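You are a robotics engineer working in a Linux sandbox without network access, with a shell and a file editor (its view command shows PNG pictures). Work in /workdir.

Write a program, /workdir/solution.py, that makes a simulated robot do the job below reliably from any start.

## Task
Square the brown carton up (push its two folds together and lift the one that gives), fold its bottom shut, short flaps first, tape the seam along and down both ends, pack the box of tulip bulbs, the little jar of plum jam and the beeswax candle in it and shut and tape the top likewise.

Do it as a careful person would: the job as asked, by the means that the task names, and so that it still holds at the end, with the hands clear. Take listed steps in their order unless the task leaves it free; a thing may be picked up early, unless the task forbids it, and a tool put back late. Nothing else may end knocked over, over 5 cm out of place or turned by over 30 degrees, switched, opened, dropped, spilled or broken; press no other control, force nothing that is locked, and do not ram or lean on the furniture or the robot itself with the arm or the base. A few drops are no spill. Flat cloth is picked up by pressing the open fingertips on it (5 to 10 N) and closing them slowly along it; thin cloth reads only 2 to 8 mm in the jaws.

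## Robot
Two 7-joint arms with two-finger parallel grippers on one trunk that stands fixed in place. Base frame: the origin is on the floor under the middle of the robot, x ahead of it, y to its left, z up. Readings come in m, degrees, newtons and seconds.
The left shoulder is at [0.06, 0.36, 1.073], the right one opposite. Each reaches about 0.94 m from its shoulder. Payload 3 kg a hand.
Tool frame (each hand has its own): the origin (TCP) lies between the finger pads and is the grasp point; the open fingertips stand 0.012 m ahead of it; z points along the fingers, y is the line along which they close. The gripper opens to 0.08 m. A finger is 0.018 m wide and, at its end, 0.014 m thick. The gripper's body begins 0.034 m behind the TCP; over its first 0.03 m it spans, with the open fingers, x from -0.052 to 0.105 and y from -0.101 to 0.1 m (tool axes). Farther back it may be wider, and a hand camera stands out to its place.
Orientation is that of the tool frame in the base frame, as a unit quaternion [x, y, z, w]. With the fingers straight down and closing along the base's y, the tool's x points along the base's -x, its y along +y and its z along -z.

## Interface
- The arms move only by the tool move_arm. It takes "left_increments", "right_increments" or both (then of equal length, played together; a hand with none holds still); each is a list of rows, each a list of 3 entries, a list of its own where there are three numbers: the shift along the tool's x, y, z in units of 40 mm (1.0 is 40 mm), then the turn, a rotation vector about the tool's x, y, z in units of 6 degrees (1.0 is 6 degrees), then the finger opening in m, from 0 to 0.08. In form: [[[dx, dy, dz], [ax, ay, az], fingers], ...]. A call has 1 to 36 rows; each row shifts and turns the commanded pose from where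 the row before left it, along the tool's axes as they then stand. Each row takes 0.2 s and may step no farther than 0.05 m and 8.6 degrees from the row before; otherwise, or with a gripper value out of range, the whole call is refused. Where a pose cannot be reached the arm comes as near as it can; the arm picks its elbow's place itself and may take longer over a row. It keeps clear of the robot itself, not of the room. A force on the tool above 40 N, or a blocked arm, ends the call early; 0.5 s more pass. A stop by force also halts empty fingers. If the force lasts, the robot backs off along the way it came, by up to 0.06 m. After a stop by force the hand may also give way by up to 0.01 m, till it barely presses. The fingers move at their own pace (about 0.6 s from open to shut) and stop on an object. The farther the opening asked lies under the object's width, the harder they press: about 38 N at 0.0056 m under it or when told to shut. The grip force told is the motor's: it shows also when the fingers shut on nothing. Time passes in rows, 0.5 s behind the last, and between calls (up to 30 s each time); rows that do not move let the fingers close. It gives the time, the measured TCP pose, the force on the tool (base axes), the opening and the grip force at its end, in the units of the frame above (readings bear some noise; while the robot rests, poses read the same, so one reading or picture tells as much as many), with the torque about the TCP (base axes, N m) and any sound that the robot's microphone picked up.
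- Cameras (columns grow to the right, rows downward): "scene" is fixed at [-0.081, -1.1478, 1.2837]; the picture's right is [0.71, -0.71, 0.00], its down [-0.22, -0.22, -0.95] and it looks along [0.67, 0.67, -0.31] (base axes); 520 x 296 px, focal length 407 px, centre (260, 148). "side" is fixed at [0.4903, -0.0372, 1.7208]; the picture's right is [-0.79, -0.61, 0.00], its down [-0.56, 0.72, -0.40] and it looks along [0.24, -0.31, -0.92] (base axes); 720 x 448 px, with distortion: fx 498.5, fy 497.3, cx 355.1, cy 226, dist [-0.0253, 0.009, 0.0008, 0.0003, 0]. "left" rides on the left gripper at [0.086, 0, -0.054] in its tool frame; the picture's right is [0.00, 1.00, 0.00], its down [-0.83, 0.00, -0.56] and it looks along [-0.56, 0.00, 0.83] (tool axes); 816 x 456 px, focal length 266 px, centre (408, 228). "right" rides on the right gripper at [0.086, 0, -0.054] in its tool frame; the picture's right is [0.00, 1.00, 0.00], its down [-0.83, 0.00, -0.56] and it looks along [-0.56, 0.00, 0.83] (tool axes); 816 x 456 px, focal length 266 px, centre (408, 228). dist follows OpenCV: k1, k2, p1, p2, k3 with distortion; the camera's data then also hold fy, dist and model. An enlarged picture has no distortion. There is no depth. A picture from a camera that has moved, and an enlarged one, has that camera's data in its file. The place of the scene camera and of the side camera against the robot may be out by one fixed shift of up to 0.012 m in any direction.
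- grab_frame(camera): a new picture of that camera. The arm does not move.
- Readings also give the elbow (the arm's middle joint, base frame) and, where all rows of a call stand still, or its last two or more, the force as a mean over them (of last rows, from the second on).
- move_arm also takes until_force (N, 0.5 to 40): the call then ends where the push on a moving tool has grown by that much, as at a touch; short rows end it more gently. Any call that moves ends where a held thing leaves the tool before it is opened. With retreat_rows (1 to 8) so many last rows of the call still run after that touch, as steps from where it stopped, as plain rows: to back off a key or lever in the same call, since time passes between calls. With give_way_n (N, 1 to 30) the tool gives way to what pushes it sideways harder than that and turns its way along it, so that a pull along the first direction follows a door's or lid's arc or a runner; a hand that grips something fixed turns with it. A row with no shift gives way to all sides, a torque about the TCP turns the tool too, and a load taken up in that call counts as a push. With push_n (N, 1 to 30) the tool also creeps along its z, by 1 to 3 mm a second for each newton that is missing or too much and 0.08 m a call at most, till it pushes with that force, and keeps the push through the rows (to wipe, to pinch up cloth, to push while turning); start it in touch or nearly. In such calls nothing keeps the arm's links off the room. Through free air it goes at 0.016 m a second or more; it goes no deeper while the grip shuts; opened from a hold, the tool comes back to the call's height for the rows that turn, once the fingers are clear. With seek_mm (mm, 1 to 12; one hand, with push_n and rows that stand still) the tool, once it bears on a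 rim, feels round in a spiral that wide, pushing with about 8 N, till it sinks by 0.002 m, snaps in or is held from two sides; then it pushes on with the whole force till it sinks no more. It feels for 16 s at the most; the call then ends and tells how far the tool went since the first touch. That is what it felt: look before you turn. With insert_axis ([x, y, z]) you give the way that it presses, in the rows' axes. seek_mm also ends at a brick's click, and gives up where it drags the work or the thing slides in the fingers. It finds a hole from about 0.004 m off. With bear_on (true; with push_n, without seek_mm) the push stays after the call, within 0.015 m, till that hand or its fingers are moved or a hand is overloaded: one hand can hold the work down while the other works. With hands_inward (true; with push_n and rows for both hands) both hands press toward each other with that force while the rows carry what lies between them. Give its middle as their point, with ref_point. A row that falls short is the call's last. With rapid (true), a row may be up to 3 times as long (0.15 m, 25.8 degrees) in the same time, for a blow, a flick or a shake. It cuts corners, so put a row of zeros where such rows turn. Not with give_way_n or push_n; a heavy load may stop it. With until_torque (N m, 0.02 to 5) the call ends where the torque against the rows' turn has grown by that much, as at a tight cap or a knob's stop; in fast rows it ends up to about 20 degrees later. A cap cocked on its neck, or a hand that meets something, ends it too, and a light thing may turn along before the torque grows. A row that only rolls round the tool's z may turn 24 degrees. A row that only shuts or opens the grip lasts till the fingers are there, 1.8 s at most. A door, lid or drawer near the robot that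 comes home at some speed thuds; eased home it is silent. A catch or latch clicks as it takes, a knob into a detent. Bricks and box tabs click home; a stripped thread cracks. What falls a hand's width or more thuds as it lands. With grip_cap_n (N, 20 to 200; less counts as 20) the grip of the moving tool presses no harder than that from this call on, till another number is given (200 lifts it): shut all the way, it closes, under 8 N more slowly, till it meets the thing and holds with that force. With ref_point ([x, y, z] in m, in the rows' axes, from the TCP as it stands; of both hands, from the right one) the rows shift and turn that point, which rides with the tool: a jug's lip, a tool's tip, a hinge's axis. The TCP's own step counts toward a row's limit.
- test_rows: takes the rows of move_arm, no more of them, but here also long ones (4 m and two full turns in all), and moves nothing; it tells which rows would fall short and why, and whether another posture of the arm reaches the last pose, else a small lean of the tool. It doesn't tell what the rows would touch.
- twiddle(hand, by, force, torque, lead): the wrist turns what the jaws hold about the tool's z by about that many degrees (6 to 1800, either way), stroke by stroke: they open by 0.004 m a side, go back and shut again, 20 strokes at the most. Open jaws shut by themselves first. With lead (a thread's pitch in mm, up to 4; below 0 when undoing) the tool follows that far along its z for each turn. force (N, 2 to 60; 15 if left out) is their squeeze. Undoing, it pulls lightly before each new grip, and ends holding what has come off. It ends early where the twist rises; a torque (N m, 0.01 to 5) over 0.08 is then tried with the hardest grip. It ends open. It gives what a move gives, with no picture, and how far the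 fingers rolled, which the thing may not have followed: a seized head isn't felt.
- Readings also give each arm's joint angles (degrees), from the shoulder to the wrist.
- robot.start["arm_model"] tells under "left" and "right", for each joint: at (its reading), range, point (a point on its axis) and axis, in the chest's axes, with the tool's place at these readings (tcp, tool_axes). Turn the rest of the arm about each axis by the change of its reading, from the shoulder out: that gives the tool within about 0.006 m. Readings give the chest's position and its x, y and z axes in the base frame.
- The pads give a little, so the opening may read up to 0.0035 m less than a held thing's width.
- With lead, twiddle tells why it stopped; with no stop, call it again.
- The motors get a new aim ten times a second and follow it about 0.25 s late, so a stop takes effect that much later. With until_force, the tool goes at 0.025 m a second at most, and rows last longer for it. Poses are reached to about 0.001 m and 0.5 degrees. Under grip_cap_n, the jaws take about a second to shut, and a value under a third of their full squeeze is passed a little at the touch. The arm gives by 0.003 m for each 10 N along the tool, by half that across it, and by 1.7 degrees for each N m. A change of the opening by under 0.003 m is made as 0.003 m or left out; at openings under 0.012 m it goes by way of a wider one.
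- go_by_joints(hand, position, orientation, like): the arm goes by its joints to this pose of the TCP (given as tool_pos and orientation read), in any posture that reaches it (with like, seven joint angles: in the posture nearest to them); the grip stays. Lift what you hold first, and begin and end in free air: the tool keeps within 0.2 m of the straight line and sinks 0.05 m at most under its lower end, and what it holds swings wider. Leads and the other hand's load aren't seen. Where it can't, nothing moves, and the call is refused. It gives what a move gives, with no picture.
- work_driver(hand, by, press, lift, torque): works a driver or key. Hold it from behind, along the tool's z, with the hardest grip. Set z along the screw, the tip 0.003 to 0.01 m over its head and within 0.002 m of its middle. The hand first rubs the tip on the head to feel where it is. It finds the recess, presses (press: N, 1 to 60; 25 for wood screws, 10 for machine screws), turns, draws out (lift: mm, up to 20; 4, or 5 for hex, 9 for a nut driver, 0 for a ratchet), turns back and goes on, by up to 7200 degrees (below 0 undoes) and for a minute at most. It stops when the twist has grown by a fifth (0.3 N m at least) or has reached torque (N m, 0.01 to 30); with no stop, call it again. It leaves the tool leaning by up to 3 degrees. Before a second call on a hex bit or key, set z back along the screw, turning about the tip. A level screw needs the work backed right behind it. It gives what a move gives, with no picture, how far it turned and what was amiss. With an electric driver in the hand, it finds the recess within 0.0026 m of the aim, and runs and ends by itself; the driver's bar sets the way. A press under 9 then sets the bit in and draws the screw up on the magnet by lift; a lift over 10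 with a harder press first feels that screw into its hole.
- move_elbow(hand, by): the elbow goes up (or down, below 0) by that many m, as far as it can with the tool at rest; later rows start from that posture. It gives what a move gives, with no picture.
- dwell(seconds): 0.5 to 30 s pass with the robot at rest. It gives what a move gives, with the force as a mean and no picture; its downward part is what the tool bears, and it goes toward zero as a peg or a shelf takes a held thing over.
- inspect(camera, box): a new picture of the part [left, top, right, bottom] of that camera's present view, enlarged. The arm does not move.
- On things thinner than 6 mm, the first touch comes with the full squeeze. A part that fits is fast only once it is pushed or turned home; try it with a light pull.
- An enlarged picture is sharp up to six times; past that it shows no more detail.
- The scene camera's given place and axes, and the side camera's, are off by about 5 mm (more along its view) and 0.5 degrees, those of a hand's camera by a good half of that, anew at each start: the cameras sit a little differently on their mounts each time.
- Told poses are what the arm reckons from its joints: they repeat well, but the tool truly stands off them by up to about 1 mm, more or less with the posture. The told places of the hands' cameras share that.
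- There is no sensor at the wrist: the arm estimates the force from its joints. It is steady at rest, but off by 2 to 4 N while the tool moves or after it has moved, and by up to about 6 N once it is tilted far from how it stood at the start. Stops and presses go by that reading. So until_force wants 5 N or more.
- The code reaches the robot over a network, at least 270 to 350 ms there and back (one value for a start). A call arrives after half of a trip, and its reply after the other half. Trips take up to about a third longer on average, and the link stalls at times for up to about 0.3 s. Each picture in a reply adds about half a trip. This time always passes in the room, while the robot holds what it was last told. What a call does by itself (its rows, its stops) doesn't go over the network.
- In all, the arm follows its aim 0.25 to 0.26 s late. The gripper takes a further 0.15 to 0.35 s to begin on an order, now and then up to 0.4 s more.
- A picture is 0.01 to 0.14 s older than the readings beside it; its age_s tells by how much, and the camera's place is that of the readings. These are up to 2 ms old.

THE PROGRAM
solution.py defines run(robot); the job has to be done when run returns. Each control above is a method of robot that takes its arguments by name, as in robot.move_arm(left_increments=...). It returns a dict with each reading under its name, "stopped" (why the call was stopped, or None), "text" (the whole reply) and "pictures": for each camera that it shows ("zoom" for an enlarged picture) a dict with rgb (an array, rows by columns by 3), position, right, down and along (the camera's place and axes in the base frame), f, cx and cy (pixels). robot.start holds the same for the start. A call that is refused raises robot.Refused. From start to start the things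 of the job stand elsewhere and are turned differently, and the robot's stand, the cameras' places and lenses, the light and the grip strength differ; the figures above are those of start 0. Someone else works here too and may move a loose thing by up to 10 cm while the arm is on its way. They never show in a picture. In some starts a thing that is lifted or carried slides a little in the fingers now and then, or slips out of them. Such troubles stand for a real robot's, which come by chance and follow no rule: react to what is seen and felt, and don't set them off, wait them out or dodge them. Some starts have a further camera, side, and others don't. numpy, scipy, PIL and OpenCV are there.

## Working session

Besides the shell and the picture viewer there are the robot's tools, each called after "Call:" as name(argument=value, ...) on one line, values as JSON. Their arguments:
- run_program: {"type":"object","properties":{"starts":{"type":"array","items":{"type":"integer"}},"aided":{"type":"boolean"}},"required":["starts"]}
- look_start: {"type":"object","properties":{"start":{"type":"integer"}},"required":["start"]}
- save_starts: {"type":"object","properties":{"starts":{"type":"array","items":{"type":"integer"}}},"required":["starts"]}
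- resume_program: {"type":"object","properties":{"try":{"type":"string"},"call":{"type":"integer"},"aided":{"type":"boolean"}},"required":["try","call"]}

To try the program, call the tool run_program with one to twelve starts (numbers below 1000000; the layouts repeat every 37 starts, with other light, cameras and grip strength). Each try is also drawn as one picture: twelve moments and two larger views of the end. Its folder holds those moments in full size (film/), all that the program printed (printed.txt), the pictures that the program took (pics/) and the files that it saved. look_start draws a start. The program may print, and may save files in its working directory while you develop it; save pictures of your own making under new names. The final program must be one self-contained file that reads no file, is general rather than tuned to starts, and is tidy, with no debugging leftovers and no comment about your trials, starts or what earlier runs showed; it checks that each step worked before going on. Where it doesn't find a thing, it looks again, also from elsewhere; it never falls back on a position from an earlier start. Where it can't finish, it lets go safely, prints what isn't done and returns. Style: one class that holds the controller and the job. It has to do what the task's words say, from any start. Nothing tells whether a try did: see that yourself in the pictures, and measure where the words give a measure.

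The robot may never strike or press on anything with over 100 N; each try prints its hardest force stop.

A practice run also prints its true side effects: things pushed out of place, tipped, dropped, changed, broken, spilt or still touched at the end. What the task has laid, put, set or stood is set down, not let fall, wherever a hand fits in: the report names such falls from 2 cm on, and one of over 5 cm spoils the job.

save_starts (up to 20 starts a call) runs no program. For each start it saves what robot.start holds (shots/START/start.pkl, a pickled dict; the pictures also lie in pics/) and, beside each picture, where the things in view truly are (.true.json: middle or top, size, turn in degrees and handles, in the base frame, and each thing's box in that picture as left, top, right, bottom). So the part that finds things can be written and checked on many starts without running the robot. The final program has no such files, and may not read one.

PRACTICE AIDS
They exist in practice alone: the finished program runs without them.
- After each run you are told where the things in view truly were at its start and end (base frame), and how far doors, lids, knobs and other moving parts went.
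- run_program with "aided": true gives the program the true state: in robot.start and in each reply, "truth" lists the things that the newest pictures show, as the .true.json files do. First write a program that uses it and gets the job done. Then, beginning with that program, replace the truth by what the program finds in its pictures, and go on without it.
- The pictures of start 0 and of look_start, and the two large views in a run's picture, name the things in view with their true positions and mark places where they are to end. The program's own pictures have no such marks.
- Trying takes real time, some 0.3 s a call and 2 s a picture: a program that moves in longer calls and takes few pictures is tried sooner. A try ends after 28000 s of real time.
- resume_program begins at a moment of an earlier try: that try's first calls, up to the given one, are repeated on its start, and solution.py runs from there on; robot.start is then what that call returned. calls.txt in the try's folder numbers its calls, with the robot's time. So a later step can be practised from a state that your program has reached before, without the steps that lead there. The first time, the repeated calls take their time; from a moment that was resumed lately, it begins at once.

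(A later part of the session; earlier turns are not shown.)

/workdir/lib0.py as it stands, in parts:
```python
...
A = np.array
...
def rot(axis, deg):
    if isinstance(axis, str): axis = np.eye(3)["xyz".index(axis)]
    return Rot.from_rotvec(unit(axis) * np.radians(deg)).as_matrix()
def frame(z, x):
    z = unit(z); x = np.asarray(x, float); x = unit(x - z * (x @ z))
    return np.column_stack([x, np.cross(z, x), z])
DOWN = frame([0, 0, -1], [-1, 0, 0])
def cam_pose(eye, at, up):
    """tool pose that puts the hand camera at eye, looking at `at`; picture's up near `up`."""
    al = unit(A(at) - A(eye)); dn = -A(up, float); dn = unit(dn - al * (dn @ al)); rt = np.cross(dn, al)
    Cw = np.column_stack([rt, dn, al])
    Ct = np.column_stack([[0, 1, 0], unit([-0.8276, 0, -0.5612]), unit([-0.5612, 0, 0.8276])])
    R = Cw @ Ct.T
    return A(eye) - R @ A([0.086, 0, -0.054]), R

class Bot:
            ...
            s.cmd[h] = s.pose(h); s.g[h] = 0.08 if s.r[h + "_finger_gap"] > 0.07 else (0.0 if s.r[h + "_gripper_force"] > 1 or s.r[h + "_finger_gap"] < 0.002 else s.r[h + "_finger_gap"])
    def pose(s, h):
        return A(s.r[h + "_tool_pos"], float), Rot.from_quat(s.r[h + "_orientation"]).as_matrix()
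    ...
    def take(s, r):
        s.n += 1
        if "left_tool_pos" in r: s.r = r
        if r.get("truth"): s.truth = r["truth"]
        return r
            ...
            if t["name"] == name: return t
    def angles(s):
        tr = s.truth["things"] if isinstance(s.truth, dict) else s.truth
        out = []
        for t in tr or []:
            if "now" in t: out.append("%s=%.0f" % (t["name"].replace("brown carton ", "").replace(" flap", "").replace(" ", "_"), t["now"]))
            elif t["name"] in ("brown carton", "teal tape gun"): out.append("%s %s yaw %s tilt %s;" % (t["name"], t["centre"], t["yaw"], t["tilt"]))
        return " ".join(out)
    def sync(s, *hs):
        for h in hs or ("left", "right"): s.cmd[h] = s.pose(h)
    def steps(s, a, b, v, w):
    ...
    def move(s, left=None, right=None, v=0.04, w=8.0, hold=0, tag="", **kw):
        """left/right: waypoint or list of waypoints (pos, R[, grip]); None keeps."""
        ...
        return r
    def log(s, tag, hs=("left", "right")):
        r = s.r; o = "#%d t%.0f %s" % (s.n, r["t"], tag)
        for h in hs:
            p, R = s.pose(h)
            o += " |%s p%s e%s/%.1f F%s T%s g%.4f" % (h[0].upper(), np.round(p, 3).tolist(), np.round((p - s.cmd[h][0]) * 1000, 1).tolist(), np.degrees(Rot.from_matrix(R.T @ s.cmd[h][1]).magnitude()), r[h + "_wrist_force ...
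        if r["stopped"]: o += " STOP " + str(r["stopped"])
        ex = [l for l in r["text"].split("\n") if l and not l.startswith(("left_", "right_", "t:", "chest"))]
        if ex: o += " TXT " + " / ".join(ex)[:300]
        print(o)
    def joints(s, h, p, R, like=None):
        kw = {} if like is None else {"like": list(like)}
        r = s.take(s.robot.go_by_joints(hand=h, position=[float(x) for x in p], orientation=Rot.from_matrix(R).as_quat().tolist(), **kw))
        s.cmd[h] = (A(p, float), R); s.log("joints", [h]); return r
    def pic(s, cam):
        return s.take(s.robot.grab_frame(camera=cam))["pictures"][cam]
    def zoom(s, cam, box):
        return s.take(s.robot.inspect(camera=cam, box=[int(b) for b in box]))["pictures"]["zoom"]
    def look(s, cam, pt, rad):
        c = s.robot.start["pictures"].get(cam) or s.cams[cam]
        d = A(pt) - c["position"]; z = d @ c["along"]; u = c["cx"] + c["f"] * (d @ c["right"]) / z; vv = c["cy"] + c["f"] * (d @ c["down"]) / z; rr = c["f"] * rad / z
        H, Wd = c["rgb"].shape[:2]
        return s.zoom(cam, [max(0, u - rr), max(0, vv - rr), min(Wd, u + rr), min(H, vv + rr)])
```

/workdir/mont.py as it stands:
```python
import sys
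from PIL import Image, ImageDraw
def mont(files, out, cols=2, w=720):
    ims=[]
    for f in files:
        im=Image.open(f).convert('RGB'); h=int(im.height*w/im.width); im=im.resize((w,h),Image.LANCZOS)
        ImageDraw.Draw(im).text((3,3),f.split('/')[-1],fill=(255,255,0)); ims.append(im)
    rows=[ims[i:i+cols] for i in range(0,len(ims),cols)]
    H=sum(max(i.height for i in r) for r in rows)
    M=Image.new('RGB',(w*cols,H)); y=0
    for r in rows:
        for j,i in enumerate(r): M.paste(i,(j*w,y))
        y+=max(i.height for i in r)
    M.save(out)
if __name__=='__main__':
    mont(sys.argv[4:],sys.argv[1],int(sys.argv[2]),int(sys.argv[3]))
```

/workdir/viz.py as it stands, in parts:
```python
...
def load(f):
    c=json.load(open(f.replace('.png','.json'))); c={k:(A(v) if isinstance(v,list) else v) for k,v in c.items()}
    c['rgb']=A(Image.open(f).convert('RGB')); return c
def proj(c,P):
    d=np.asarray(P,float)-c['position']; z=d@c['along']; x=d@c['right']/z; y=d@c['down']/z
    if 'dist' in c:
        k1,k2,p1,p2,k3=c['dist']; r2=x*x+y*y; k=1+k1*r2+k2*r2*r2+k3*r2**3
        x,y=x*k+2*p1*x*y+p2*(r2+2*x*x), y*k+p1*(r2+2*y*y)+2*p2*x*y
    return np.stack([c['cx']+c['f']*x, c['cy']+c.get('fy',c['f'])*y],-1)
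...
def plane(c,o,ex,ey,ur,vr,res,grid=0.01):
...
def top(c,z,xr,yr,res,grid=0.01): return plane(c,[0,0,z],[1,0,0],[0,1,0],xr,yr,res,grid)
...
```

View /workdir/tmp/m.png

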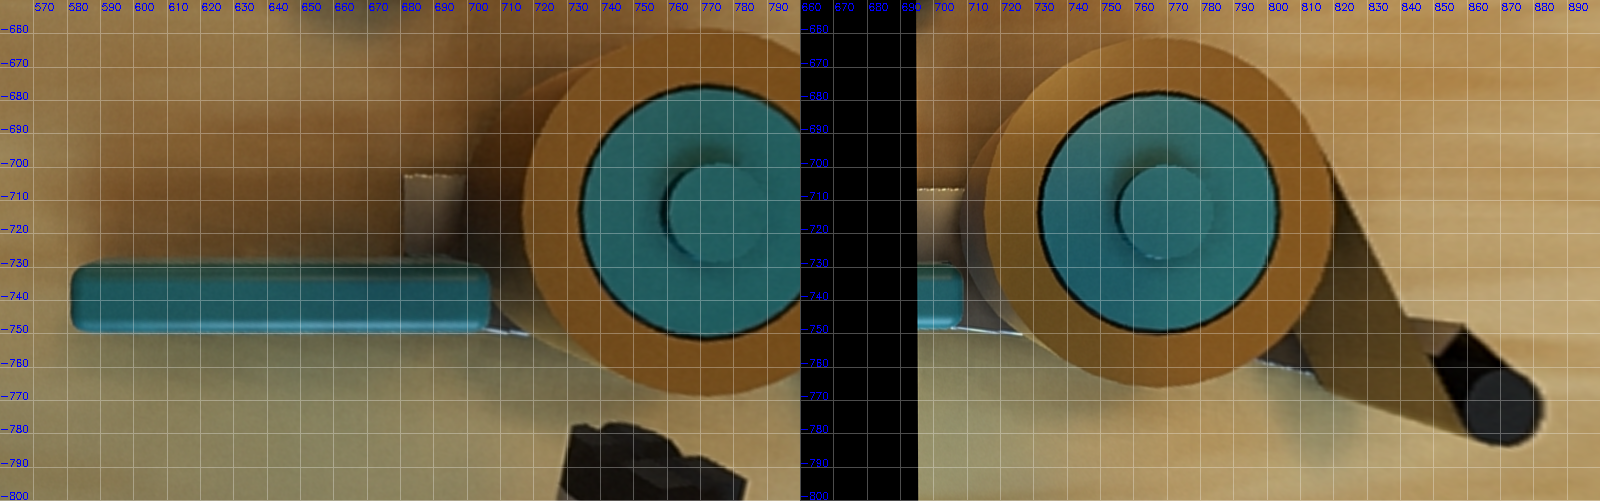

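```bash
cd /workdir; python3 - <<'EOF'
from viz import *
ims=[]
for s in [0,3,7,13,26,31,4,34]:
    c=load(f'shots/{s}/pics/000_side.png')
    im=top(c,0.772,(0.45,1.15),(-0.9,0.25),0.0019,0.1); cv2.putText(im,str(s),(300,40),0,1,(255,0,0),2); ims.append(im)
    print(s,c['position'],c['along'],c['f'],c['rgb'].shape, load(f'shots/{s}/pics/000_scene.png')['position'])
Image.fromarray(np.vstack([np.hstack(ims[:4]),np.hstack(ims[4:])])).save('tmp/m.png')
EOF
```

```text
0 [ 0.4903 -0.0372  1.7208] [ 0.244  -0.313  -0.9179] 498.5 (448, 720, 3) [-0.081  -1.1478  1.2837]
3 [ 0.5056 -0.4937  1.6978] [ 0.2879  0.243  -0.9263] 526.6 (448, 720, 3) [0.4145 0.8035 1.3074]
7 [ 0.5173 -0.3229  1.812 ] [ 0.2165  0.0798 -0.973 ] 590.6 (448, 720, 3) [0.4096 0.5406 1.1814]
13 [ 0.2216 -0.2393  2.0245] [ 0.3919 -0.0541 -0.9184] 590.6 (448, 720, 3) [ 0.0522 -1.2197  1.2641]
26 [ 0.5848 -0.5561  1.6904] [ 0.2057  0.2794 -0.9379] 512.0 (448, 720, 3) [0.5408 0.4851 1.1791]
31 [ 1.0548 -0.3996  2.0788] [-0.2766  0.1012 -0.9557] 590.6 (448, 720, 3) [ 0.4617 -0.2436  1.7408]
4 [ 0.4407 -0.1628  1.9526] [ 0.2279 -0.0915 -0.9694] 547.0 (448, 720, 3) [-0.1715 -1.02    1.4033]
34 [ 0.571  -0.3318  1.7274] [ 0.1901  0.0269 -0.9814] 472.3 (448, 720, 3) [ 0.1606 -0.8041  1.205 ]
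```

View /workdir/tmp/m.png

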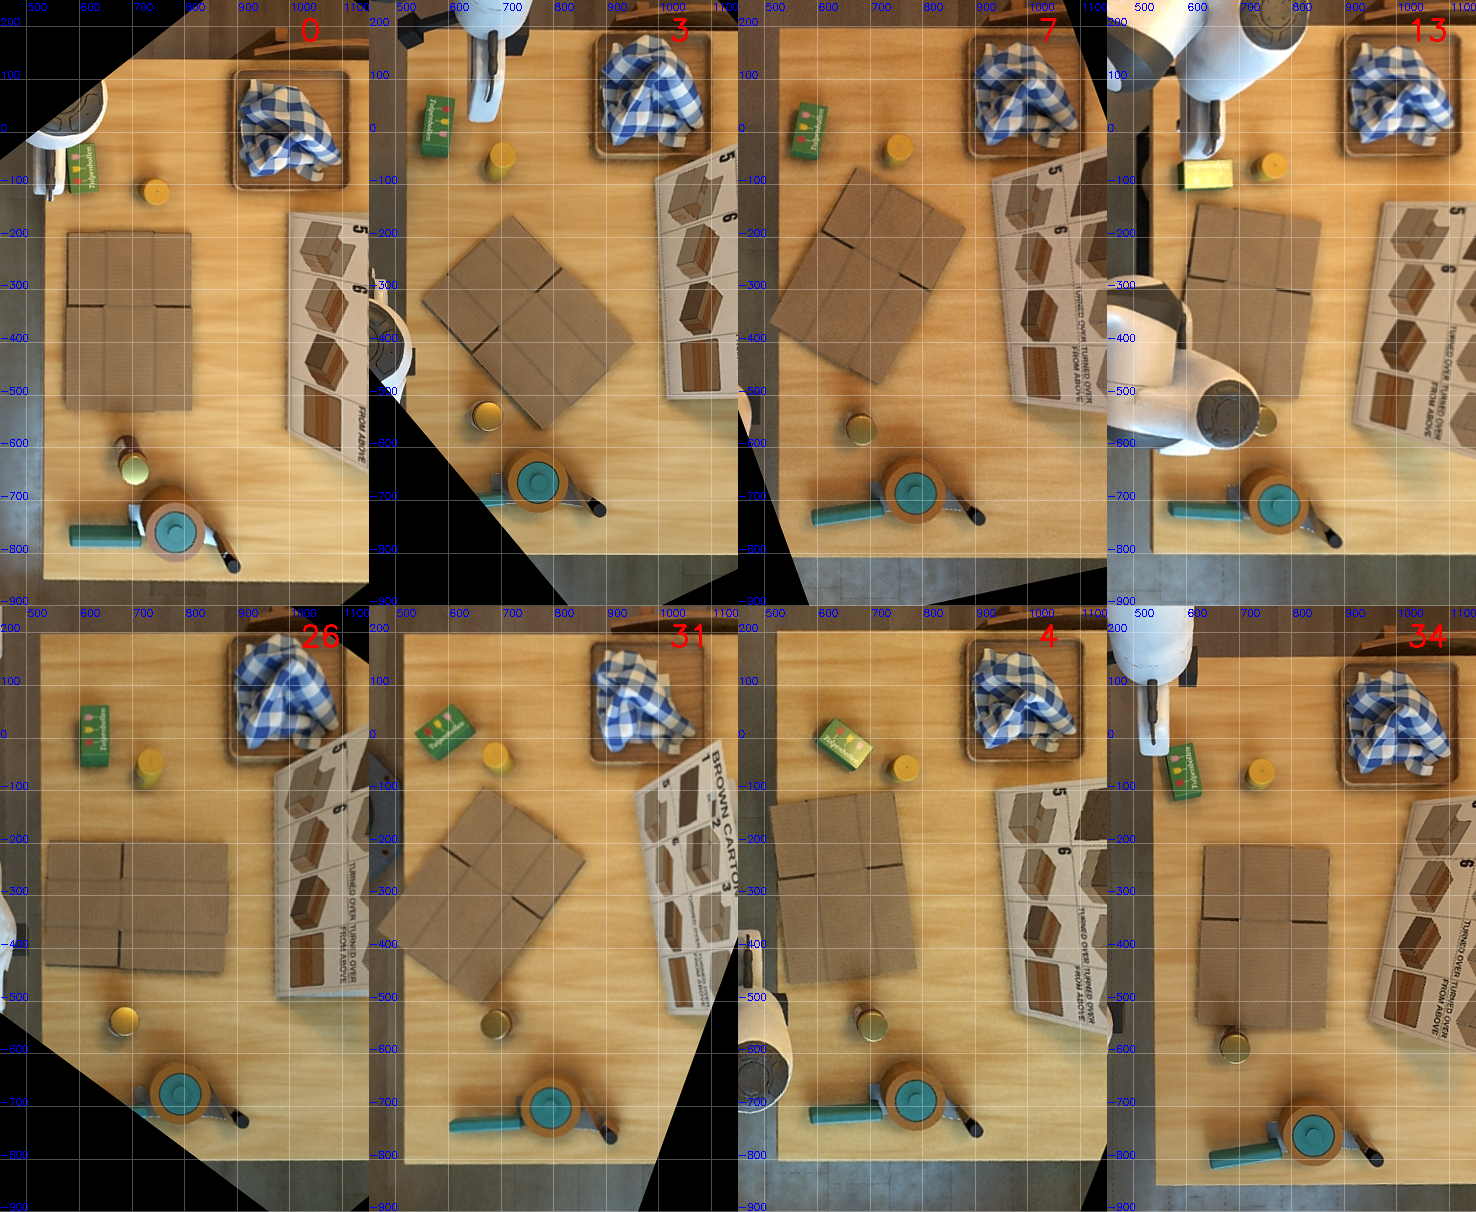

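```bash
cd /workdir; cat > e1.py <<'EOF'
def run(robot):
    b = Bot(robot)
    b.move(left=(A([0.45,0.16,1.08]),DOWN,0.08), right=(A([0.45,-0.3,1.10]),DOWN))
    p,R=cam_pose([0.45,-0.2,1.15],[0.45,0.16,1.15],[0,0,-1])
    b.move(right=(p,R))
    b.pic("right"); print(b.r["left_tool_pos"],b.r["left_orientation"],b.r["left_joint angles"])
    b.zoom("right",[290,120,526,336])
    b.move(left=(None,rot('z',-90)@DOWN,0.08))
    b.zoom("right",[290,120,526,336]);print(b.r["left_tool_pos"],b.r["left_orientation"],b.r["left_joint angles"])
    b.zoom("right",[360,140,456,200])
    b.move(left=(None,None,0.0),hold=4)
    b.zoom("right",[360,140,456,200])
    b.move(left=(None,DOWN,0.0))
    b.zoom("right",[360,140,456,200])
EOF
cat lib0.py e1.py > solution.py
```

```text
(no output)
```

Call:
run_program(starts=[0])

```text
start 0: the program ran to its end; ended at 18 s after 11 calls; force stops 0; side effects: none; picture: runs/006_start0/film.png
truly, at the start (base frame, m): brown carton middle [0.69, -0.28, 0.772], turned -90.0 degrees; box of tulip bulbs middle [0.597, -0.059, 0.791], turned 96.0 degrees; brown carton inside top [0.648, -0.28, 0.843], turned -90.0 degrees; little jar of plum jam middle [0.69, -0.595, 0.804], turned -90.0 degrees; beeswax candle middle [0.73, -0.1, 0.797], turned -90.0 degrees; brown carton back bottom flap middle [0.607, -0.42, 0.781], turned to 0.0 degrees (shut 90.0, open 0.0); brown carton right bottom flap middle [0.611, -0.45, 0.774], turned to -0.0 degrees (shut 90.0, open 0.0); brown carton left bottom flap middle [0.611, -0.25, 0.778], turned to 0.0 degrees (shut 90.0, open 0.0); brown carton front bottom flap middle [0.607, -0.28, 0.772], turned to 0.0 degrees (shut 90.0, open 0.0); brown carton left wall middle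 [0.69, -0.25, 0.778], turned to 2.0 degrees (shut 90.0, open 0.0); brown carton back wall middle [0.69, -0.42, 0.781], turned to 178.0 degrees (shut 90.0, open 0.0); brown carton right wall middle [0.69, -0.45, 0.774], turned to 2.0 degrees (shut 90.0, open 0.0)
truly, at the end (base frame, m): brown carton middle [0.69, -0.28, 0.772], turned -90.0 degrees; box of tulip bulbs middle [0.597, -0.059, 0.791], turned 96.0 degrees; brown carton inside top [0.648, -0.28, 0.843], turned -90.0 degrees; little jar of plum jam middle [0.69, -0.595, 0.804], turned -90.0 degrees; beeswax candle middle [0.73, -0.1, 0.797], turned -90.0 degrees
truly, parts that move: brown carton back bottom flap turns from 90 (shut) to 0 (open) degrees: 0 at the start, 0 to 0 on the way, 0 at the end; brown carton right bottom flap turns from 90 (shut) to 0 (open) degrees: -0 at the start, -0 to -0 on the way, -0 at the end; brown carton left bottom flap turns from 90 (shut) to 0 (open) degrees: 0 at the start, 0 to 0 on the way, 0 at the end; brown carton front bottom flap turns from 90 (shut) to 0 (open) degrees: 0 at the start, 0 to 0 on the way, 0 at the end; brown carton left wall turns from 90 (shut) to 0 (open) degrees: 2 at the start, 2 to 2 on the way, 2 at the end; brown carton back wall turns from 90 (shut) to 0 (open) degrees: 178 at the start, 178 to 178 on the way, 178 at the end; brown carton right wall turns from 90 (shut) to 0 (open) degrees: 2 at the start, 2 to 2 on the way, 2 at the end
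#1 t2  |L p[0.45, 0.16, 1.08] e[0.2, -0.5, 0.4]/0.0 F[0.6, -0.9, -0.3] T[0.13, 0.07, -0.09] g0.0800 |R p[0.45, -0.301, 1.1] e[-0.4, -0.8, -0.1]/0.0 F[0.3, -0.8, -0.7] T[0.03, 0.06, 0.12] g0.0800 TXT left joints allow a turn about the tool's z of: [280.0, -100.0] / right joints allow a turn about the tool's z of: [170.0, -270.0]
#2 t6  |R p[0.45, -0.109, 1.191] e[-0.3, -1.7, -0.3]/0.3 F[2.0, -1.9, -2.4] T[0.26, 0.41, 0.26] g0.0800 TXT right joints allow a turn about the tool's z of: [220.0, -190.0]
[0.4505, 0.1586, 1.0805] [0.0, 1.0, 0.0, 0.0] [25.3, -19.1, 1.8, 137.6, 0.7, 61.4, 26.7]
#5 t11  |L p[0.45, 0.16, 1.08] e[0.4, 0.2, 0.0]/0.2 F[-0.4, -1.9, 0.3] T[0.21, -0.08, -0.14] g0.0800 TXT left joints allow a turn about the tool's z of: [190.0, -190.0]
[0.4504, 0.1602, 1.08] [0.706, 0.708, 0.0, -0.001] [36.5, -19.3, -8.8, 137.7, -3.3, 61.7, -60.0]
#8 t14  |L p[0.45, 0.16, 1.08] e[0.4, 0.2, 0.1]/0.2 F[-0.4, -2.0, 0.3] T[0.22, -0.06, -0.14] g0.0000 TXT left joints allow a turn about the tool's z of: [190.0, -190.0]
#10 t18  |L p[0.45, 0.16, 1.08] e[-0.4, 0.1, 0.3]/0.4 F[0.1, -0.6, 0.9] T[0.2, 0.03, -0.16] g0.0000 TXT left joints allow a turn about the tool's z of: [280.0, -100.0]
```

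```bash
cd /workdir; d=$(ls -d runs/* | tail -1); python3 mont.py tmp/m.png 2 816 $(ls $d/pics/*.png | grep -v 000_ | tail -6)
```

```text
(no output)
```

View /workdir/tmp/m.png

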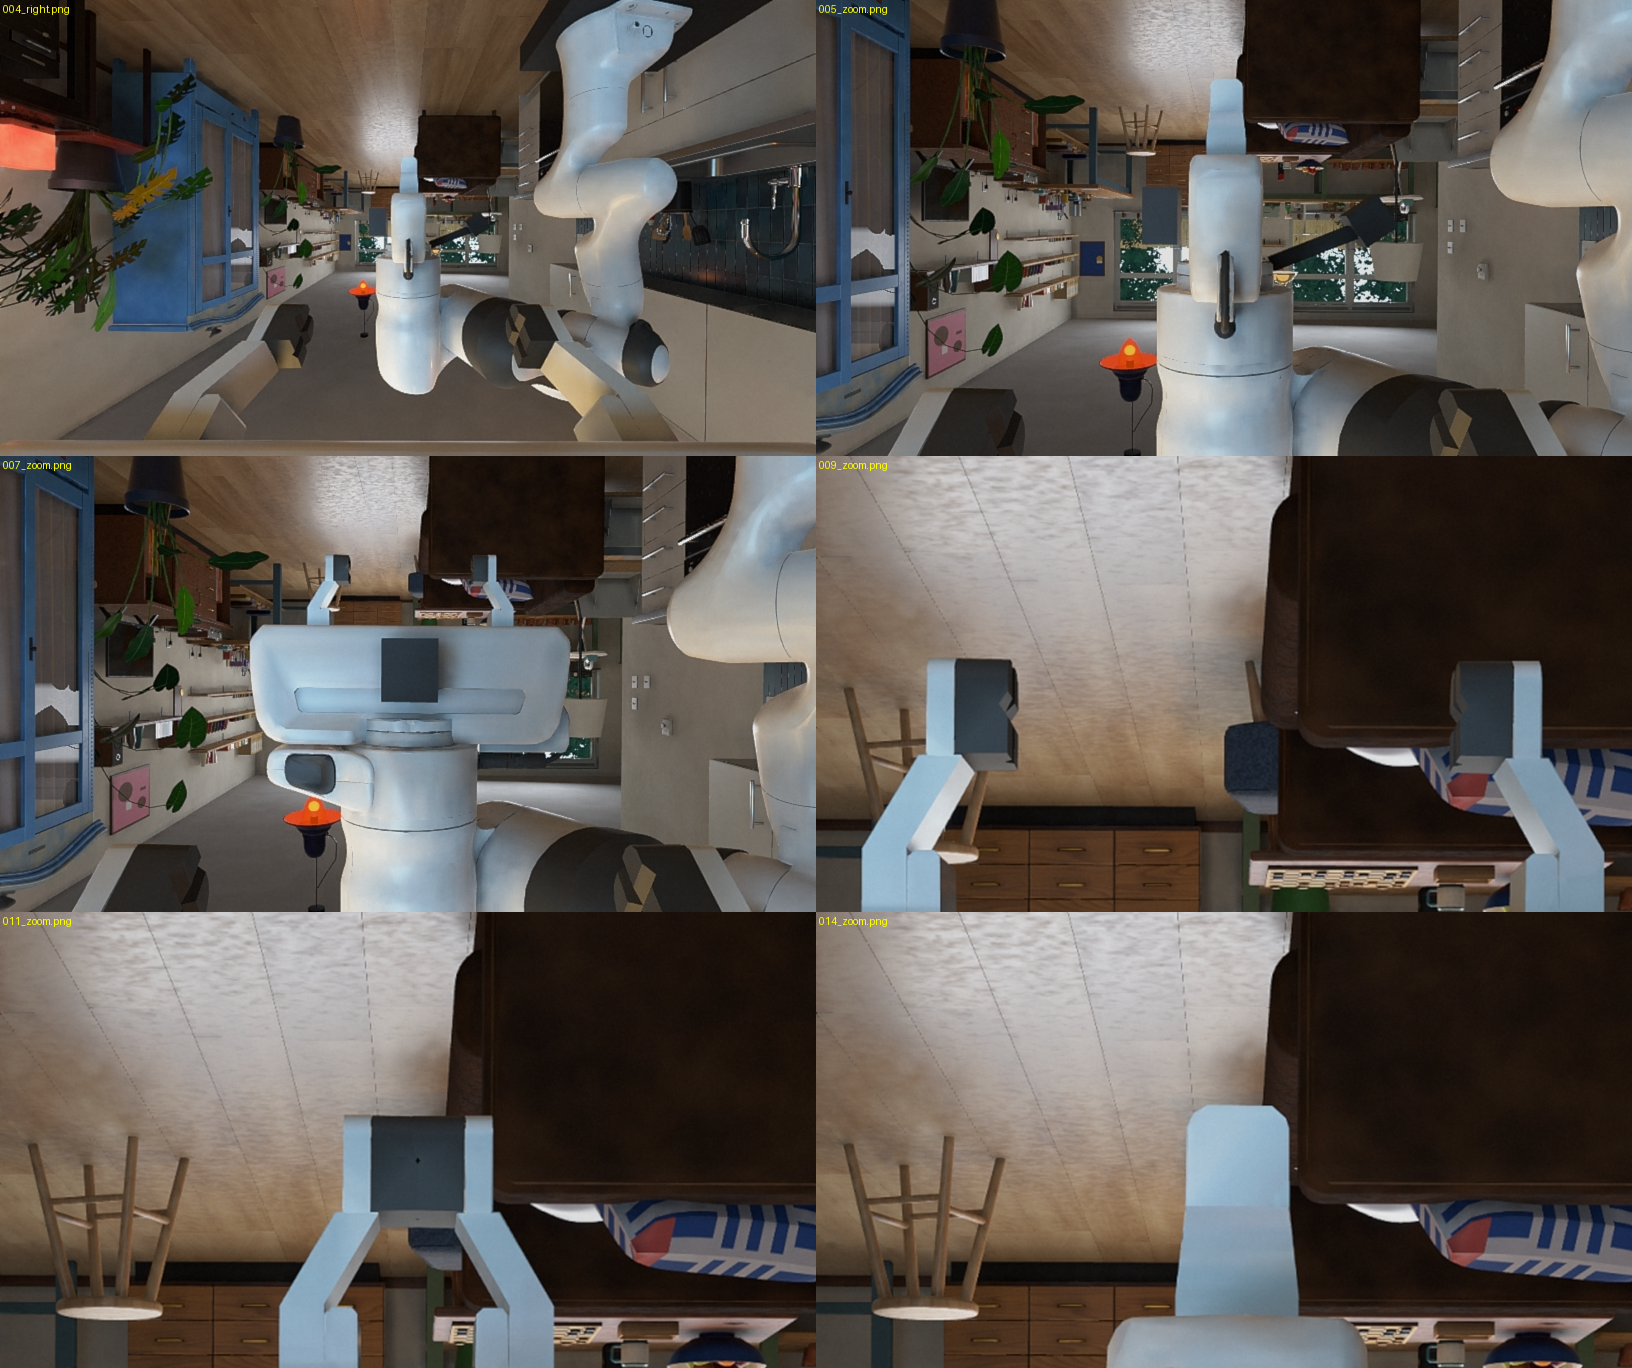

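```bash
cd /workdir; python3 - <<'EOF'
from viz import *
d='runs/006_start0/pics/'
i1=plane(load(d+'005_zoom.png'),[0.4505,0.1586,1.0805],[-1,0,0],[0,0,1],(-0.09,0.14),(-0.02,0.22),0.0004)
i2=plane(load(d+'007_zoom.png'),[0.4504,0.1602,1.08],[1,0,0],[0,0,1],(-0.12,0.12),(-0.02,0.22),0.0004)
i3=plane(load(d+'011_zoom.png'),[0.4504,0.1602,1.08],[1,0,0],[0,0,1],(-0.04,0.04),(-0.02,0.04),0.0002)
i4=plane(load(d+'014_zoom.png'),[0.4496,0.1602,1.08],[-1,0,0],[0,0,1],(-0.04,0.04),(-0.02,0.04),0.0002)
r=np.vstack([i3[:300,:400],i4[:300,:400]])
Image.fromarray(np.hstack([i1[:600],i2[:600],r])).save('tmp/m.png')
EOF
```

```text
(no output)
```

View /workdir/tmp/m.png

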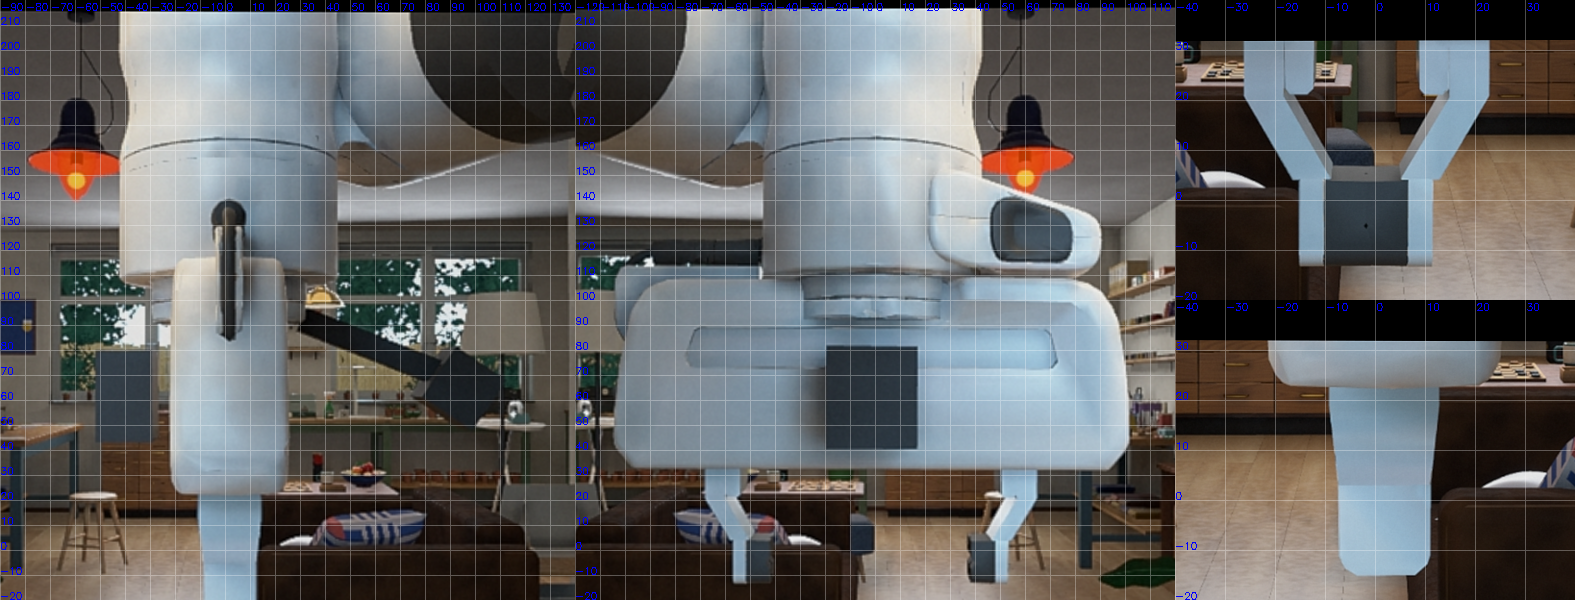

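```bash
cd /workdir; python3 - <<'EOF'
import re
s=open('lib0.py').read()
s=s.replace('''ex = [l for l in r["text"].split("\\n") if l and not l.startswith(("left_", "right_", "t:", "chest"))]''','''ex = [l for l in r["text"].split("\\n") if l and not l.startswith(("left_", "right_", "t:", "chest")) and "joints allow" not in l]''')
s=s.replace('''        print(o)\n''','''        if s.truth and s.show: o += "\\n      " + s.angles()\n        s.out(o)\n''')
s=s.replace('''s.n = 0\n''','''s.n = 0; s.show = False; s.f = open("log.txt", "w")\n''',1)
s=s.replace('''    def pose(s, h):''','''    def out(s, *a):\n        print(*a, file=s.f, flush=True)\n    def pose(s, h):''')
s+='''
    def grip(s, h, g, cap=None):
        kw = {} if cap is None else {"grip_cap_n": cap}
        return s.move(**{h: (None, None, g)}, tag="grip", **kw)
    def shift(s, h, d, **kw):
        return s.move(**{h: (s.cmd[h][0] + A(d, float), None)}, **kw)
    def carry(s, h, p, yaw, q, yaw2, zg, tilt=0):
        R = rot("z", yaw) @ rot("y", -tilt) @ DOWN; Q = rot("z", yaw2) @ rot("y", -tilt) @ DOWN
        s.move(**{h: [(A([p[0], p[1], 0.92]), R, 0.08), (A([p[0], p[1], zg]), R)]}, tag="at")
        s.grip(h, 0.0, 20)
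        s.move(**{h: [(A([p[0], p[1], 0.90]), R), (A([q[0], q[1], 0.90]), Q), (A([q[0], q[1], zg + 0.001]), Q)]}, v=0.03, tag="carried")
        s.grip(h, 0.08); s.shift(h, [0, 0, 0.12])
'''
open('lib0.py','w').write(s)
EOF
cat > e1.py <<'EOF'
def run(robot):
    b = Bot(robot)
    b.carry("left",[0.597,-0.059],96,[0.58,0.09],96,0.797)
    b.carry("left",[0.73,-0.1],-30,[0.76,0.09],-20,0.805,15)
    b.carry("right",[0.69,-0.595],0,[0.57,-0.62],0,0.815)
    b.show=True
    # drag the flat carton
    b.move(right=[(A([0.6,-0.5,0.95]),DOWN),(A([0.69,-0.35,0.85]),DOWN),(A([0.69,-0.35,0.80]),DOWN)])
    b.shift("right",[0,0,-0.02],until_force=8,v=0.004,tag="touch")
    b.shift("right",[0,0,-0.002],tag="press",hold=2)
    b.shift("right",[-0.03,0.12,0],v=0.015,tag="drag")
    b.shift("right",[0,0,0.1],tag="up")
    b.out(b.truth)
EOF
cat lib0.py e1.py > solution.py
```

```text
(no output)
```

Call:
run_program(starts=[0], aided=true)

```text
start 0: the program ran to its end; ended at 49 s after 20 calls; force stops 0; side effects: none; picture: runs/007_start0/film.png
truly, at the start (base frame, m): brown carton middle [0.69, -0.28, 0.772], turned -90.0 degrees; box of tulip bulbs middle [0.597, -0.059, 0.791], turned 96.0 degrees; brown carton inside top [0.648, -0.28, 0.843], turned -90.0 degrees; little jar of plum jam middle [0.69, -0.595, 0.804], turned -90.0 degrees; beeswax candle middle [0.73, -0.1, 0.797], turned -90.0 degrees; brown carton back bottom flap middle [0.607, -0.42, 0.781], turned to 0.0 degrees (shut 90.0, open 0.0); brown carton right bottom flap middle [0.611, -0.45, 0.774], turned to -0.0 degrees (shut 90.0, open 0.0); brown carton left bottom flap middle [0.611, -0.25, 0.778], turned to 0.0 degrees (shut 90.0, open 0.0); brown carton front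 bottom flap middle [0.607, -0.28, 0.772], turned to 0.0 degrees (shut 90.0, open 0.0); brown carton left wall middle [0.69, -0.25, 0.778], turned to 2.0 degrees (shut 90.0, open 0.0); brown carton back wall middle [0.69, -0.42, 0.781], turned to 178.0 degrees (shut 90.0, open 0.0); brown carton right wall middle [0.69, -0.45, 0.774], turned to 2.0 degrees (shut 90.0, open 0.0)
truly, at the end (base frame, m): brown carton middle [0.683, -0.197, 0.772], turned -99.0 degrees; box of tulip bulbs middle [0.58, 0.09, 0.791], turned 96.0 degrees; brown carton inside top [0.641, -0.19, 0.843], turned -99.0 degrees; little jar of plum jam middle [0.569, -0.621, 0.804], turned -90.0 degrees; beeswax candle middle [0.76, 0.09, 0.797], turned -80.0 degrees; brown carton left wall middle [0.687, -0.167, 0.778], turned to 2.0 degrees (shut 90.0, open 0.0); brown carton front bottom flap middle [0.6, -0.184, 0.772], turned to 0.0 degrees (shut 90.0, open 0.0); brown carton left bottom flap middle [0.608, -0.155, 0.778], turned to 0.0 degrees (shut 90.0, open 0.0); brown carton back wall middle [0.661, -0.335, 0.781], turned to 178.0 degrees (shut 90.0, open 0.0); brown carton front top flap middle [0.766, -0.21, 0.772], turned to 0.0 degrees (shut 90.0, open 0.0); brown carton left top flap middle [0.766, -0.179, 0.778], turned to 0.0 degrees (shut 90.0, open 0.0); brown carton back bottom flap middle [0.578, -0.322, 0.781], turned to 0.0 degrees (shut 90.0, open 0.0); brown carton right wall middle [0.657, -0.365, 0.774], turned to 2.0 degrees (shut 90.0, open 0.0); brown carton back top flap middle [0.744, -0.348, 0.781], turned to 0.0 degrees (shut 90.0, open 0.0); brown carton right bottom flap middle [0.578, -0.352, 0.774], turned to -0.0 degrees (shut 90.0, open 0.0); checked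 napkin middle [0.969, 0.016, 0.807], its own corners [[1.05, -0.079, 0.783], [0.895, 0.055, 0.775], [1.008, 0.097, 0.775], [1.03, 0.073, 0.775]], 23% lying open
truly, parts that move: brown carton back bottom flap turns from 90 (shut) to 0 (open) degrees: 0 at the start, 0 to 0 on the way, 0 at the end; brown carton right bottom flap turns from 90 (shut) to 0 (open) degrees: -0 at the start, -0 to -0 on the way, -0 at the end; brown carton left bottom flap turns from 90 (shut) to 0 (open) degrees: 0 at the start, 0 to 0 on the way, 0 at the end; brown carton front bottom flap turns from 90 (shut) to 0 (open) degrees: 0 at the start, 0 to 0 on the way, 0 at the end; brown carton left wall turns from 90 (shut) to 0 (open) degrees: 2 at the start, 2 to 2 on the way, 2 at the end; brown carton back wall turns from 90 (shut) to 0 (open) degrees: 178 at the start, 178 to 178 on the way, 178 at the end; brown carton right wall turns from 90 (shut) to 0 (open) degrees: 2 at the start, 2 to 2 on the way, 2 at the end; brown carton left top flap turns from 90 (shut) to 0 (open) degrees: 0 at the start, 0 to 0 on the way, 0 at the end
```

```bash
cd /workdir; d=$(ls -d runs/* | tail -1); ls $d; cut -c1-330 $d/log.txt
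```

```text
calls.txt
film
film.png
log.txt
pics
printed.txt
solution.py
#1 t4 at |L p[0.597, -0.059, 0.797] e[0.2, 0.2, 0.0]/0.3 F[-0.9, 0.4, 0.0] T[0.06, -0.07, -0.12] g0.0800
#2 t6 grip |L p[0.597, -0.059, 0.797] e[0.0, 0.2, 0.1]/0.2 F[-0.9, 0.6, -0.3] T[0.08, -0.06, -0.14] g0.0510
#3 t10 carried |L p[0.58, 0.09, 0.799] e[-0.3, -0.4, 0.6]/0.2 F[-0.4, -1.9, -0.1] T[0.2, -0.03, -0.15] g0.0510
#4 t11 grip |L p[0.58, 0.09, 0.798] e[-0.5, 0.0, 0.5]/0.2 F[-0.1, -2.2, 0.1] T[0.17, -0.02, -0.13] g0.0800
#5 t12  |L p[0.579, 0.09, 0.919] e[-0.8, 0.1, 0.6]/0.1 F[-0.8, 0.0, 0.3] T[0.1, -0.07, -0.15] g0.0800
#6 t17 at |L p[0.729, -0.1, 0.806] e[-1.0, -0.3, 0.6]/0.0 F[-1.0, -0.4, 0.0] T[0.11, -0.11, -0.07] g0.0800
#7 t20 grip |L p[0.729, -0.1, 0.806] e[-1.0, -0.1, 0.5]/0.0 F[-0.9, -0.1, 0.2] T[0.08, -0.08, -0.08] g0.0474
#8 t24 carried |L p[0.759, 0.09, 0.807] e[-1.1, -0.3, 0.8]/0.2 F[-0.9, -0.8, -0.6] T[0.16, 0.12, -0.07] g0.0474
#9 t25 grip |L p[0.759, 0.09, 0.806] e[-1.1, -0.1, 0.3]/0.1 F[-0.8, -0.6, -0.3] T[0.1, 0.06, -0.13] g0.0800
#10 t27  |L p[0.76, 0.09, 0.926] e[-0.5, 0.2, 0.3]/0.1 F[-0.8, 0.2, 0.2] T[0.07, -0.05, -0.18] g0.0800
#11 t30 at |R p[0.691, -0.595, 0.815] e[0.7, -0.3, -0.3]/0.0 F[0.6, -0.7, -0.1] T[0.04, 0.08, 0.19] g0.0800
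#12 t33 grip |R p[0.69, -0.595, 0.814] e[0.3, -0.2, -0.5]/0.0 F[0.8, -0.6, 0.2] T[0.0, 0.02, 0.22] g0.0538
#13 t36 carried |R p[0.57, -0.621, 0.815] e[-0.1, -0.6, -0.6]/0.0 F[0.4, -1.0, -1.5] T[0.02, 0.05, 0.22] g0.0538
#14 t37 grip |R p[0.57, -0.621, 0.815] e[-0.1, -0.7, -1.0]/0.0 F[0.3, 0.1, -0.8] T[-0.03, 0.02, 0.12] g0.0797
#15 t38  |R p[0.57, -0.62, 0.934] e[-0.1, -0.2, -2.0]/0.0 F[1.1, -0.3, -0.9] T[-0.07, 0.14, 0.22] g0.0797
#16 t42  |R p[0.69, -0.35, 0.799] e[0.1, 0.2, -1.2]/0.0 F[1.1, -0.6, 0.0] T[-0.06, 0.21, 0.2] g0.0797
      brown carton [0.69, -0.28, 0.772] yaw -90.0 tilt 0; back_wall=178 left_wall=2 right_wall=2 back_bottom=0 back_top=0 front_bottom=0 front_top=0 left_bottom=0 left_top=0 right_bottom=-0
#17 t43 touch |R p[0.69, -0.35, 0.794] e[-0.1, -0.3, 14.1]/0.2 F[-0.5, -0.8, 0.9] T[-0.08, 0.13, 0.15] g0.0798 STOP stopped in row 4 (right hand): the force on the tool changed by as much as was asked; the commanded pose now lies on the row's line, as far along as the tool got TXT stopped in row 4 (right hand): the force on the 
      brown carton [0.691, -0.28, 0.772] yaw -90.0 tilt 0; back_wall=178 right_wall=2 left_wall=2 back_bottom=0 back_top=0 front_bottom=0 front_top=0 right_bottom=-0 left_bottom=0 left_top=0
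#18 t45 press |R p[0.69, -0.35, 0.794] e[0.2, 0.0, 1.9]/0.2 F[-1.3, -0.7, 4.5] T[-0.17, 0.17, 0.14] g0.0797
      brown carton [0.691, -0.28, 0.772] yaw -90.0 tilt 0; back_wall=178 right_wall=2 left_wall=2 back_bottom=0 back_top=0 front_bottom=0 front_top=0 right_bottom=-0 left_bottom=0 left_top=0
#19 t47 drag |R p[0.66, -0.23, 0.794] e[0.5, 0.3, 1.9]/0.3 F[0.2, -4.0, 4.5] T[0.01, 0.0, 0.22] g0.0798
      brown carton [0.683, -0.197, 0.772] yaw -99.0 tilt 0; left_wall=2 front_bottom=0 left_bottom=0 back_wall=178 front_top=0 left_top=0 back_bottom=0 right_wall=2 back_top=0 right_bottom=-0
#20 t49 up |R p[0.66, -0.231, 0.892] e[-0.1, -0.8, -0.3]/0.2 F[0.5, 0.3, -1.1] T[-0.04, 0.1, 0.13] g0.0797
      brown carton [0.683, -0.197, 0.772] yaw -99.0 tilt 0; left_wall=2 front_bottom=0 left_bottom=0 back_wall=178 front_top=0 left_top=0 back_bottom=0 right_wall=2 back_top=0 right_bottom=-0
[{'name': 'brown carton', 'centre': [0.683, -0.197, 0.772], 'size': [0.2, 0.096, 0.004], 'yaw': -99.0, 'tilt': 0, 'foot_top_z': [0.77, 0.773]}, {'name': 'box of tulip bulbs', 'centre': [0.58, 0.09, 0.791], 'size': [0.09, 0.052, 0.042], 'yaw': 96.0, 'tilt': 0, 'foot_top_z': [0.77, 0.812]}, {'name': 'brown carton inside', 'top': [
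```

```bash
cd /workdir; python3 - <<'EOF'
s=open('lib0.py').read()
old=s[s.index('    def log(s'):s.index('    def joints(s')]
new='''    def log(s, tag, hs=("left", "right")):
        r = s.r; o = "#%d t%.0f %s" % (s.n, r["t"], tag); f = lambda v, k, n: " ".join(("%." + str(n) + "f") % (x * k) for x in v)
        for h in hs:
            p, R = s.pose(h); e = np.degrees(Rot.from_matrix(R.T @ s.cmd[h][1]).magnitude())
            o += " |%s p(%s) e(%s)%s F(%s) T(%s) g%.1f" % (h[0].upper(), f(p, 1000, 0), f(p - s.cmd[h][0], 1000, 0), "/%.1f" % e if e > 0.6 else "", f(r[h + "_wrist_force"], 1, 1), f(r[h + "_torque"], 1, 1), 1000 * r[h + "_finger_gap"])
        if r["stopped"]: o += " STOP " + str(r["stopped"])[11:75]
        ex = [l for l in r["text"].split("\\n") if l and not l.startswith(("left_", "right_", "t:", "chest", "stopped in")) and "joints allow" not in l and "mean" not in l]
        if ex: o += " TXT " + " / ".join(ex)[:220]
        if s.truth and s.show: o += " >> " + s.angles()
        s.out(o)
'''
s=s.replace(old,new)
old=s[s.index('    def angles(s'):s.index('    def sync(s')]
new='''    def angles(s):
        T = {t["name"]: t for t in s.truth or []}; o = ""
        for n in ("brown carton", "teal tape gun")[:1 + (s.show == 2)]:
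            if n in T: t = T[n]; o += "%s(%s) y%s t%s " % (n[-3:], " ".join("%.0f" % (1000 * x) for x in t["centre"]), t["yaw"], t["tilt"])
        g = lambda n: "%.0f" % T["brown carton " + n]["now"] if "brown carton " + n in T else "?"
        o += "wall " + (g("left wall") if g("left wall") != "?" else g("right wall"))
        for e in ("bottom", "top"): o += " " + e[0] + "[LRFB " + " ".join(g("%s %s flap" % (k, e)) for k in ("left", "right", "front", "back")) + "]"
        return o
'''
s=s.replace(old,new)
s+='''
Z = A([0, 0, 1.0])
'''
open('lib0.py','w').write(s)
EOF
cat > e1.py <<'EOF'
def run(robot):
    b = Bot(robot); b.show=True
    c=b.T("brown carton"); yaw=np.radians(c["yaw"]); a=A([np.cos(yaw),np.sin(yaw),0]); C=A([*c["centre"][:2],0.77])
    t=np.radians(48); RL=frame(a*np.sin(t)-Z*np.cos(t),a+Z)
    RR=frame(-Z,a)
    pl=C-a*0.135+Z*0.0165; pr=C+a*0.265+Z*0.0135
    b.move(left=[(pl+Z*0.1,RL,0.0),(pl,RL)],right=[(pr+Z*0.1,RR,0.0),(pr,RR)],tag="at")
    b.shift("left",a*0.026,v=0.01,tag="Lin")
    b.shift("right",-a*0.03,until_force=8,v=0.004,tag="Rin")
    c=b.T("brown carton"); C=A([*c["centre"][:2],0.77])
    p0=b.cmd["right"][0].copy(); b.out((p0-C)@a)
    for als in ([2,4,6],[9,12,16,20],[25,30,35,40],[45,50,55,60],[65,70,75,80],[85,90]):
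        b.move(right=[(p0+0.14*(a*(np.cos(np.radians(x))-1)+Z*np.sin(np.radians(x)))-a*0.001,None) for x in als],v=0.01,tag="arc%d"%als[-1],hold=2)
        b.log("L",["left"])
    b.look("scene",C+Z*0.07,0.2)
    b.shift("right",a*0.06,v=0.01,tag="release")
    b.shift("right",a*0.06+Z*0.1,v=0.01,tag="release")
    for i in range(2): b.take(robot.dwell(seconds=4)); b.log("dwell",[])
EOF
cat lib0.py e1.py > solution.py
```

```text
(no output)
```

Call:
resume_program(try="007_start0", call=20, aided=true)

```text
start 0: the program crashed; ended at 71 s after 9 calls; force stops 0; side effects: none; picture: runs/008_start0/film.png
truly, at the start (base frame, m): brown carton middle [0.69, -0.28, 0.772], turned -90.0 degrees; box of tulip bulbs middle [0.597, -0.059, 0.791], turned 96.0 degrees; brown carton inside top [0.648, -0.28, 0.843], turned -90.0 degrees; little jar of plum jam middle [0.69, -0.595, 0.804], turned -90.0 degrees; beeswax candle middle [0.73, -0.1, 0.797], turned -90.0 degrees; brown carton back bottom flap middle [0.607, -0.42, 0.781], turned to 0.0 degrees (shut 90.0, open 0.0); brown carton right bottom flap middle [0.611, -0.45, 0.774], turned to -0.0 degrees (shut 90.0, open 0.0); brown carton left bottom flap middle [0.611, -0.25, 0.778], turned to 0.0 degrees (shut 90.0, open 0.0); brown carton front bottom flap middle [0.607, -0.28, 0.772], turned to 0.0 degrees (shut 90.0, open 0.0); brown carton left wall middle [0.69, -0.25, 0.778], turned to 2.0 degrees (shut 90.0, open 0.0); brown carton back wall middle [0.69, -0.42, 0.781], turned to 178.0 degrees (shut 90.0, open 0.0); brown carton right wall middle [0.69, -0.45, 0.774], turned to 2.0 degrees (shut 90.0, open 0.0)
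truly, at the end (base frame, m): brown carton middle [0.685, -0.191, 0.772], turned -99.0 degrees; box of tulip bulbs middle [0.58, 0.09, 0.791], turned 96.0 degrees; brown carton inside top [0.644, -0.185, 0.843], turned -99.0 degrees; little jar of plum jam middle [0.569, -0.621, 0.804], turned -90.0 degrees; beeswax candle middle [0.76, 0.09, 0.797], turned -80.0 degrees; brown carton left wall middle [0.69, -0.162, 0.778], turned to 2.0 degrees (shut 90.0, open 0.0); brown carton left bottom flap middle [0.611, -0.149, 0.778], turned to 0.0 degrees (shut 90.0, open 0.0); brown carton left top flap middle [0.769, -0.174, 0.778], turned to 0.0 degrees (shut 90.0, open 0.0); brown carton front bottom flap middle [0.602, -0.178, 0.772], turned to 0.0 degrees (shut 90.0, open 0.0); brown carton front top flap middle [0.768, -0.205, 0.772], turned to 0.0 degrees (shut 90.0, open 0.0); brown carton back wall middle [0.663, -0.329, 0.781], turned to 178.0 degrees (shut 90.0, open 0.0); brown carton right wall middle [0.658, -0.359, 0.774], turned to 2.0 degrees (shut 90.0, open 0.0); brown carton back bottom flap middle [0.58, -0.316, 0.781], turned to 0.0 degrees (shut 90.0, open 0.0); brown carton back top flap middle [0.745, -0.343, 0.781], turned to 0.0 degrees (shut 90.0, open 0.0); brown carton right bottom flap middle [0.579, -0.346, 0.774], turned to -0.0 degrees (shut 90.0, open 0.0); swift foot middle [0.642, -0.11, 0.553], turned -180.0 degrees
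truly, parts that move: brown carton back bottom flap turns from 90 (shut) to 0 (open) degrees: 0 at the start, 0 to 0 on the way, 0 at the end; brown carton right bottom flap turns from 90 (shut) to 0 (open) degrees: -0 at the start, -0 to -0 on the way, -0 at the end; brown carton left bottom flap turns from 90 (shut) to 0 (open) degrees: 0 at the start, 0 to 0 on the way, 0 at the end; brown carton front bottom flap turns from 90 (shut) to 0 (open) degrees: 0 at the start, 0 to 0 on the way, 0 at the end; brown carton left wall turns from 90 (shut) to 0 (open) degrees: 2 at the start, 2 to 2 on the way, 2 at the end; brown carton back wall turns from 90 (shut) to 0 (open) degrees: 178 at the start, 178 to 178 on the way, 178 at the end; brown carton right wall turns from 90 (shut) to 0 (open) degrees: 2 at the start, 2 to 2 on the way, 2 at the end; brown carton left top flap turns from 90 (shut) to 0 (open) degrees: 0 at the start, 0 to 0 on the way, 0 at the end
Traceback (most recent call last):
  File "solution.py", line 140, in run
    b.look("scene",C+Z*0.07,0.2)
    ~~~~~~^^^^^^^^^^^^^^^^^^^^^^
  File "solution.py", line 108, in look
    c = s.robot.start["pictures"].get(cam) or s.cams[cam]
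                                              ^^^^^^
AttributeError: 'Bot' object has no attribute 'cams'
```

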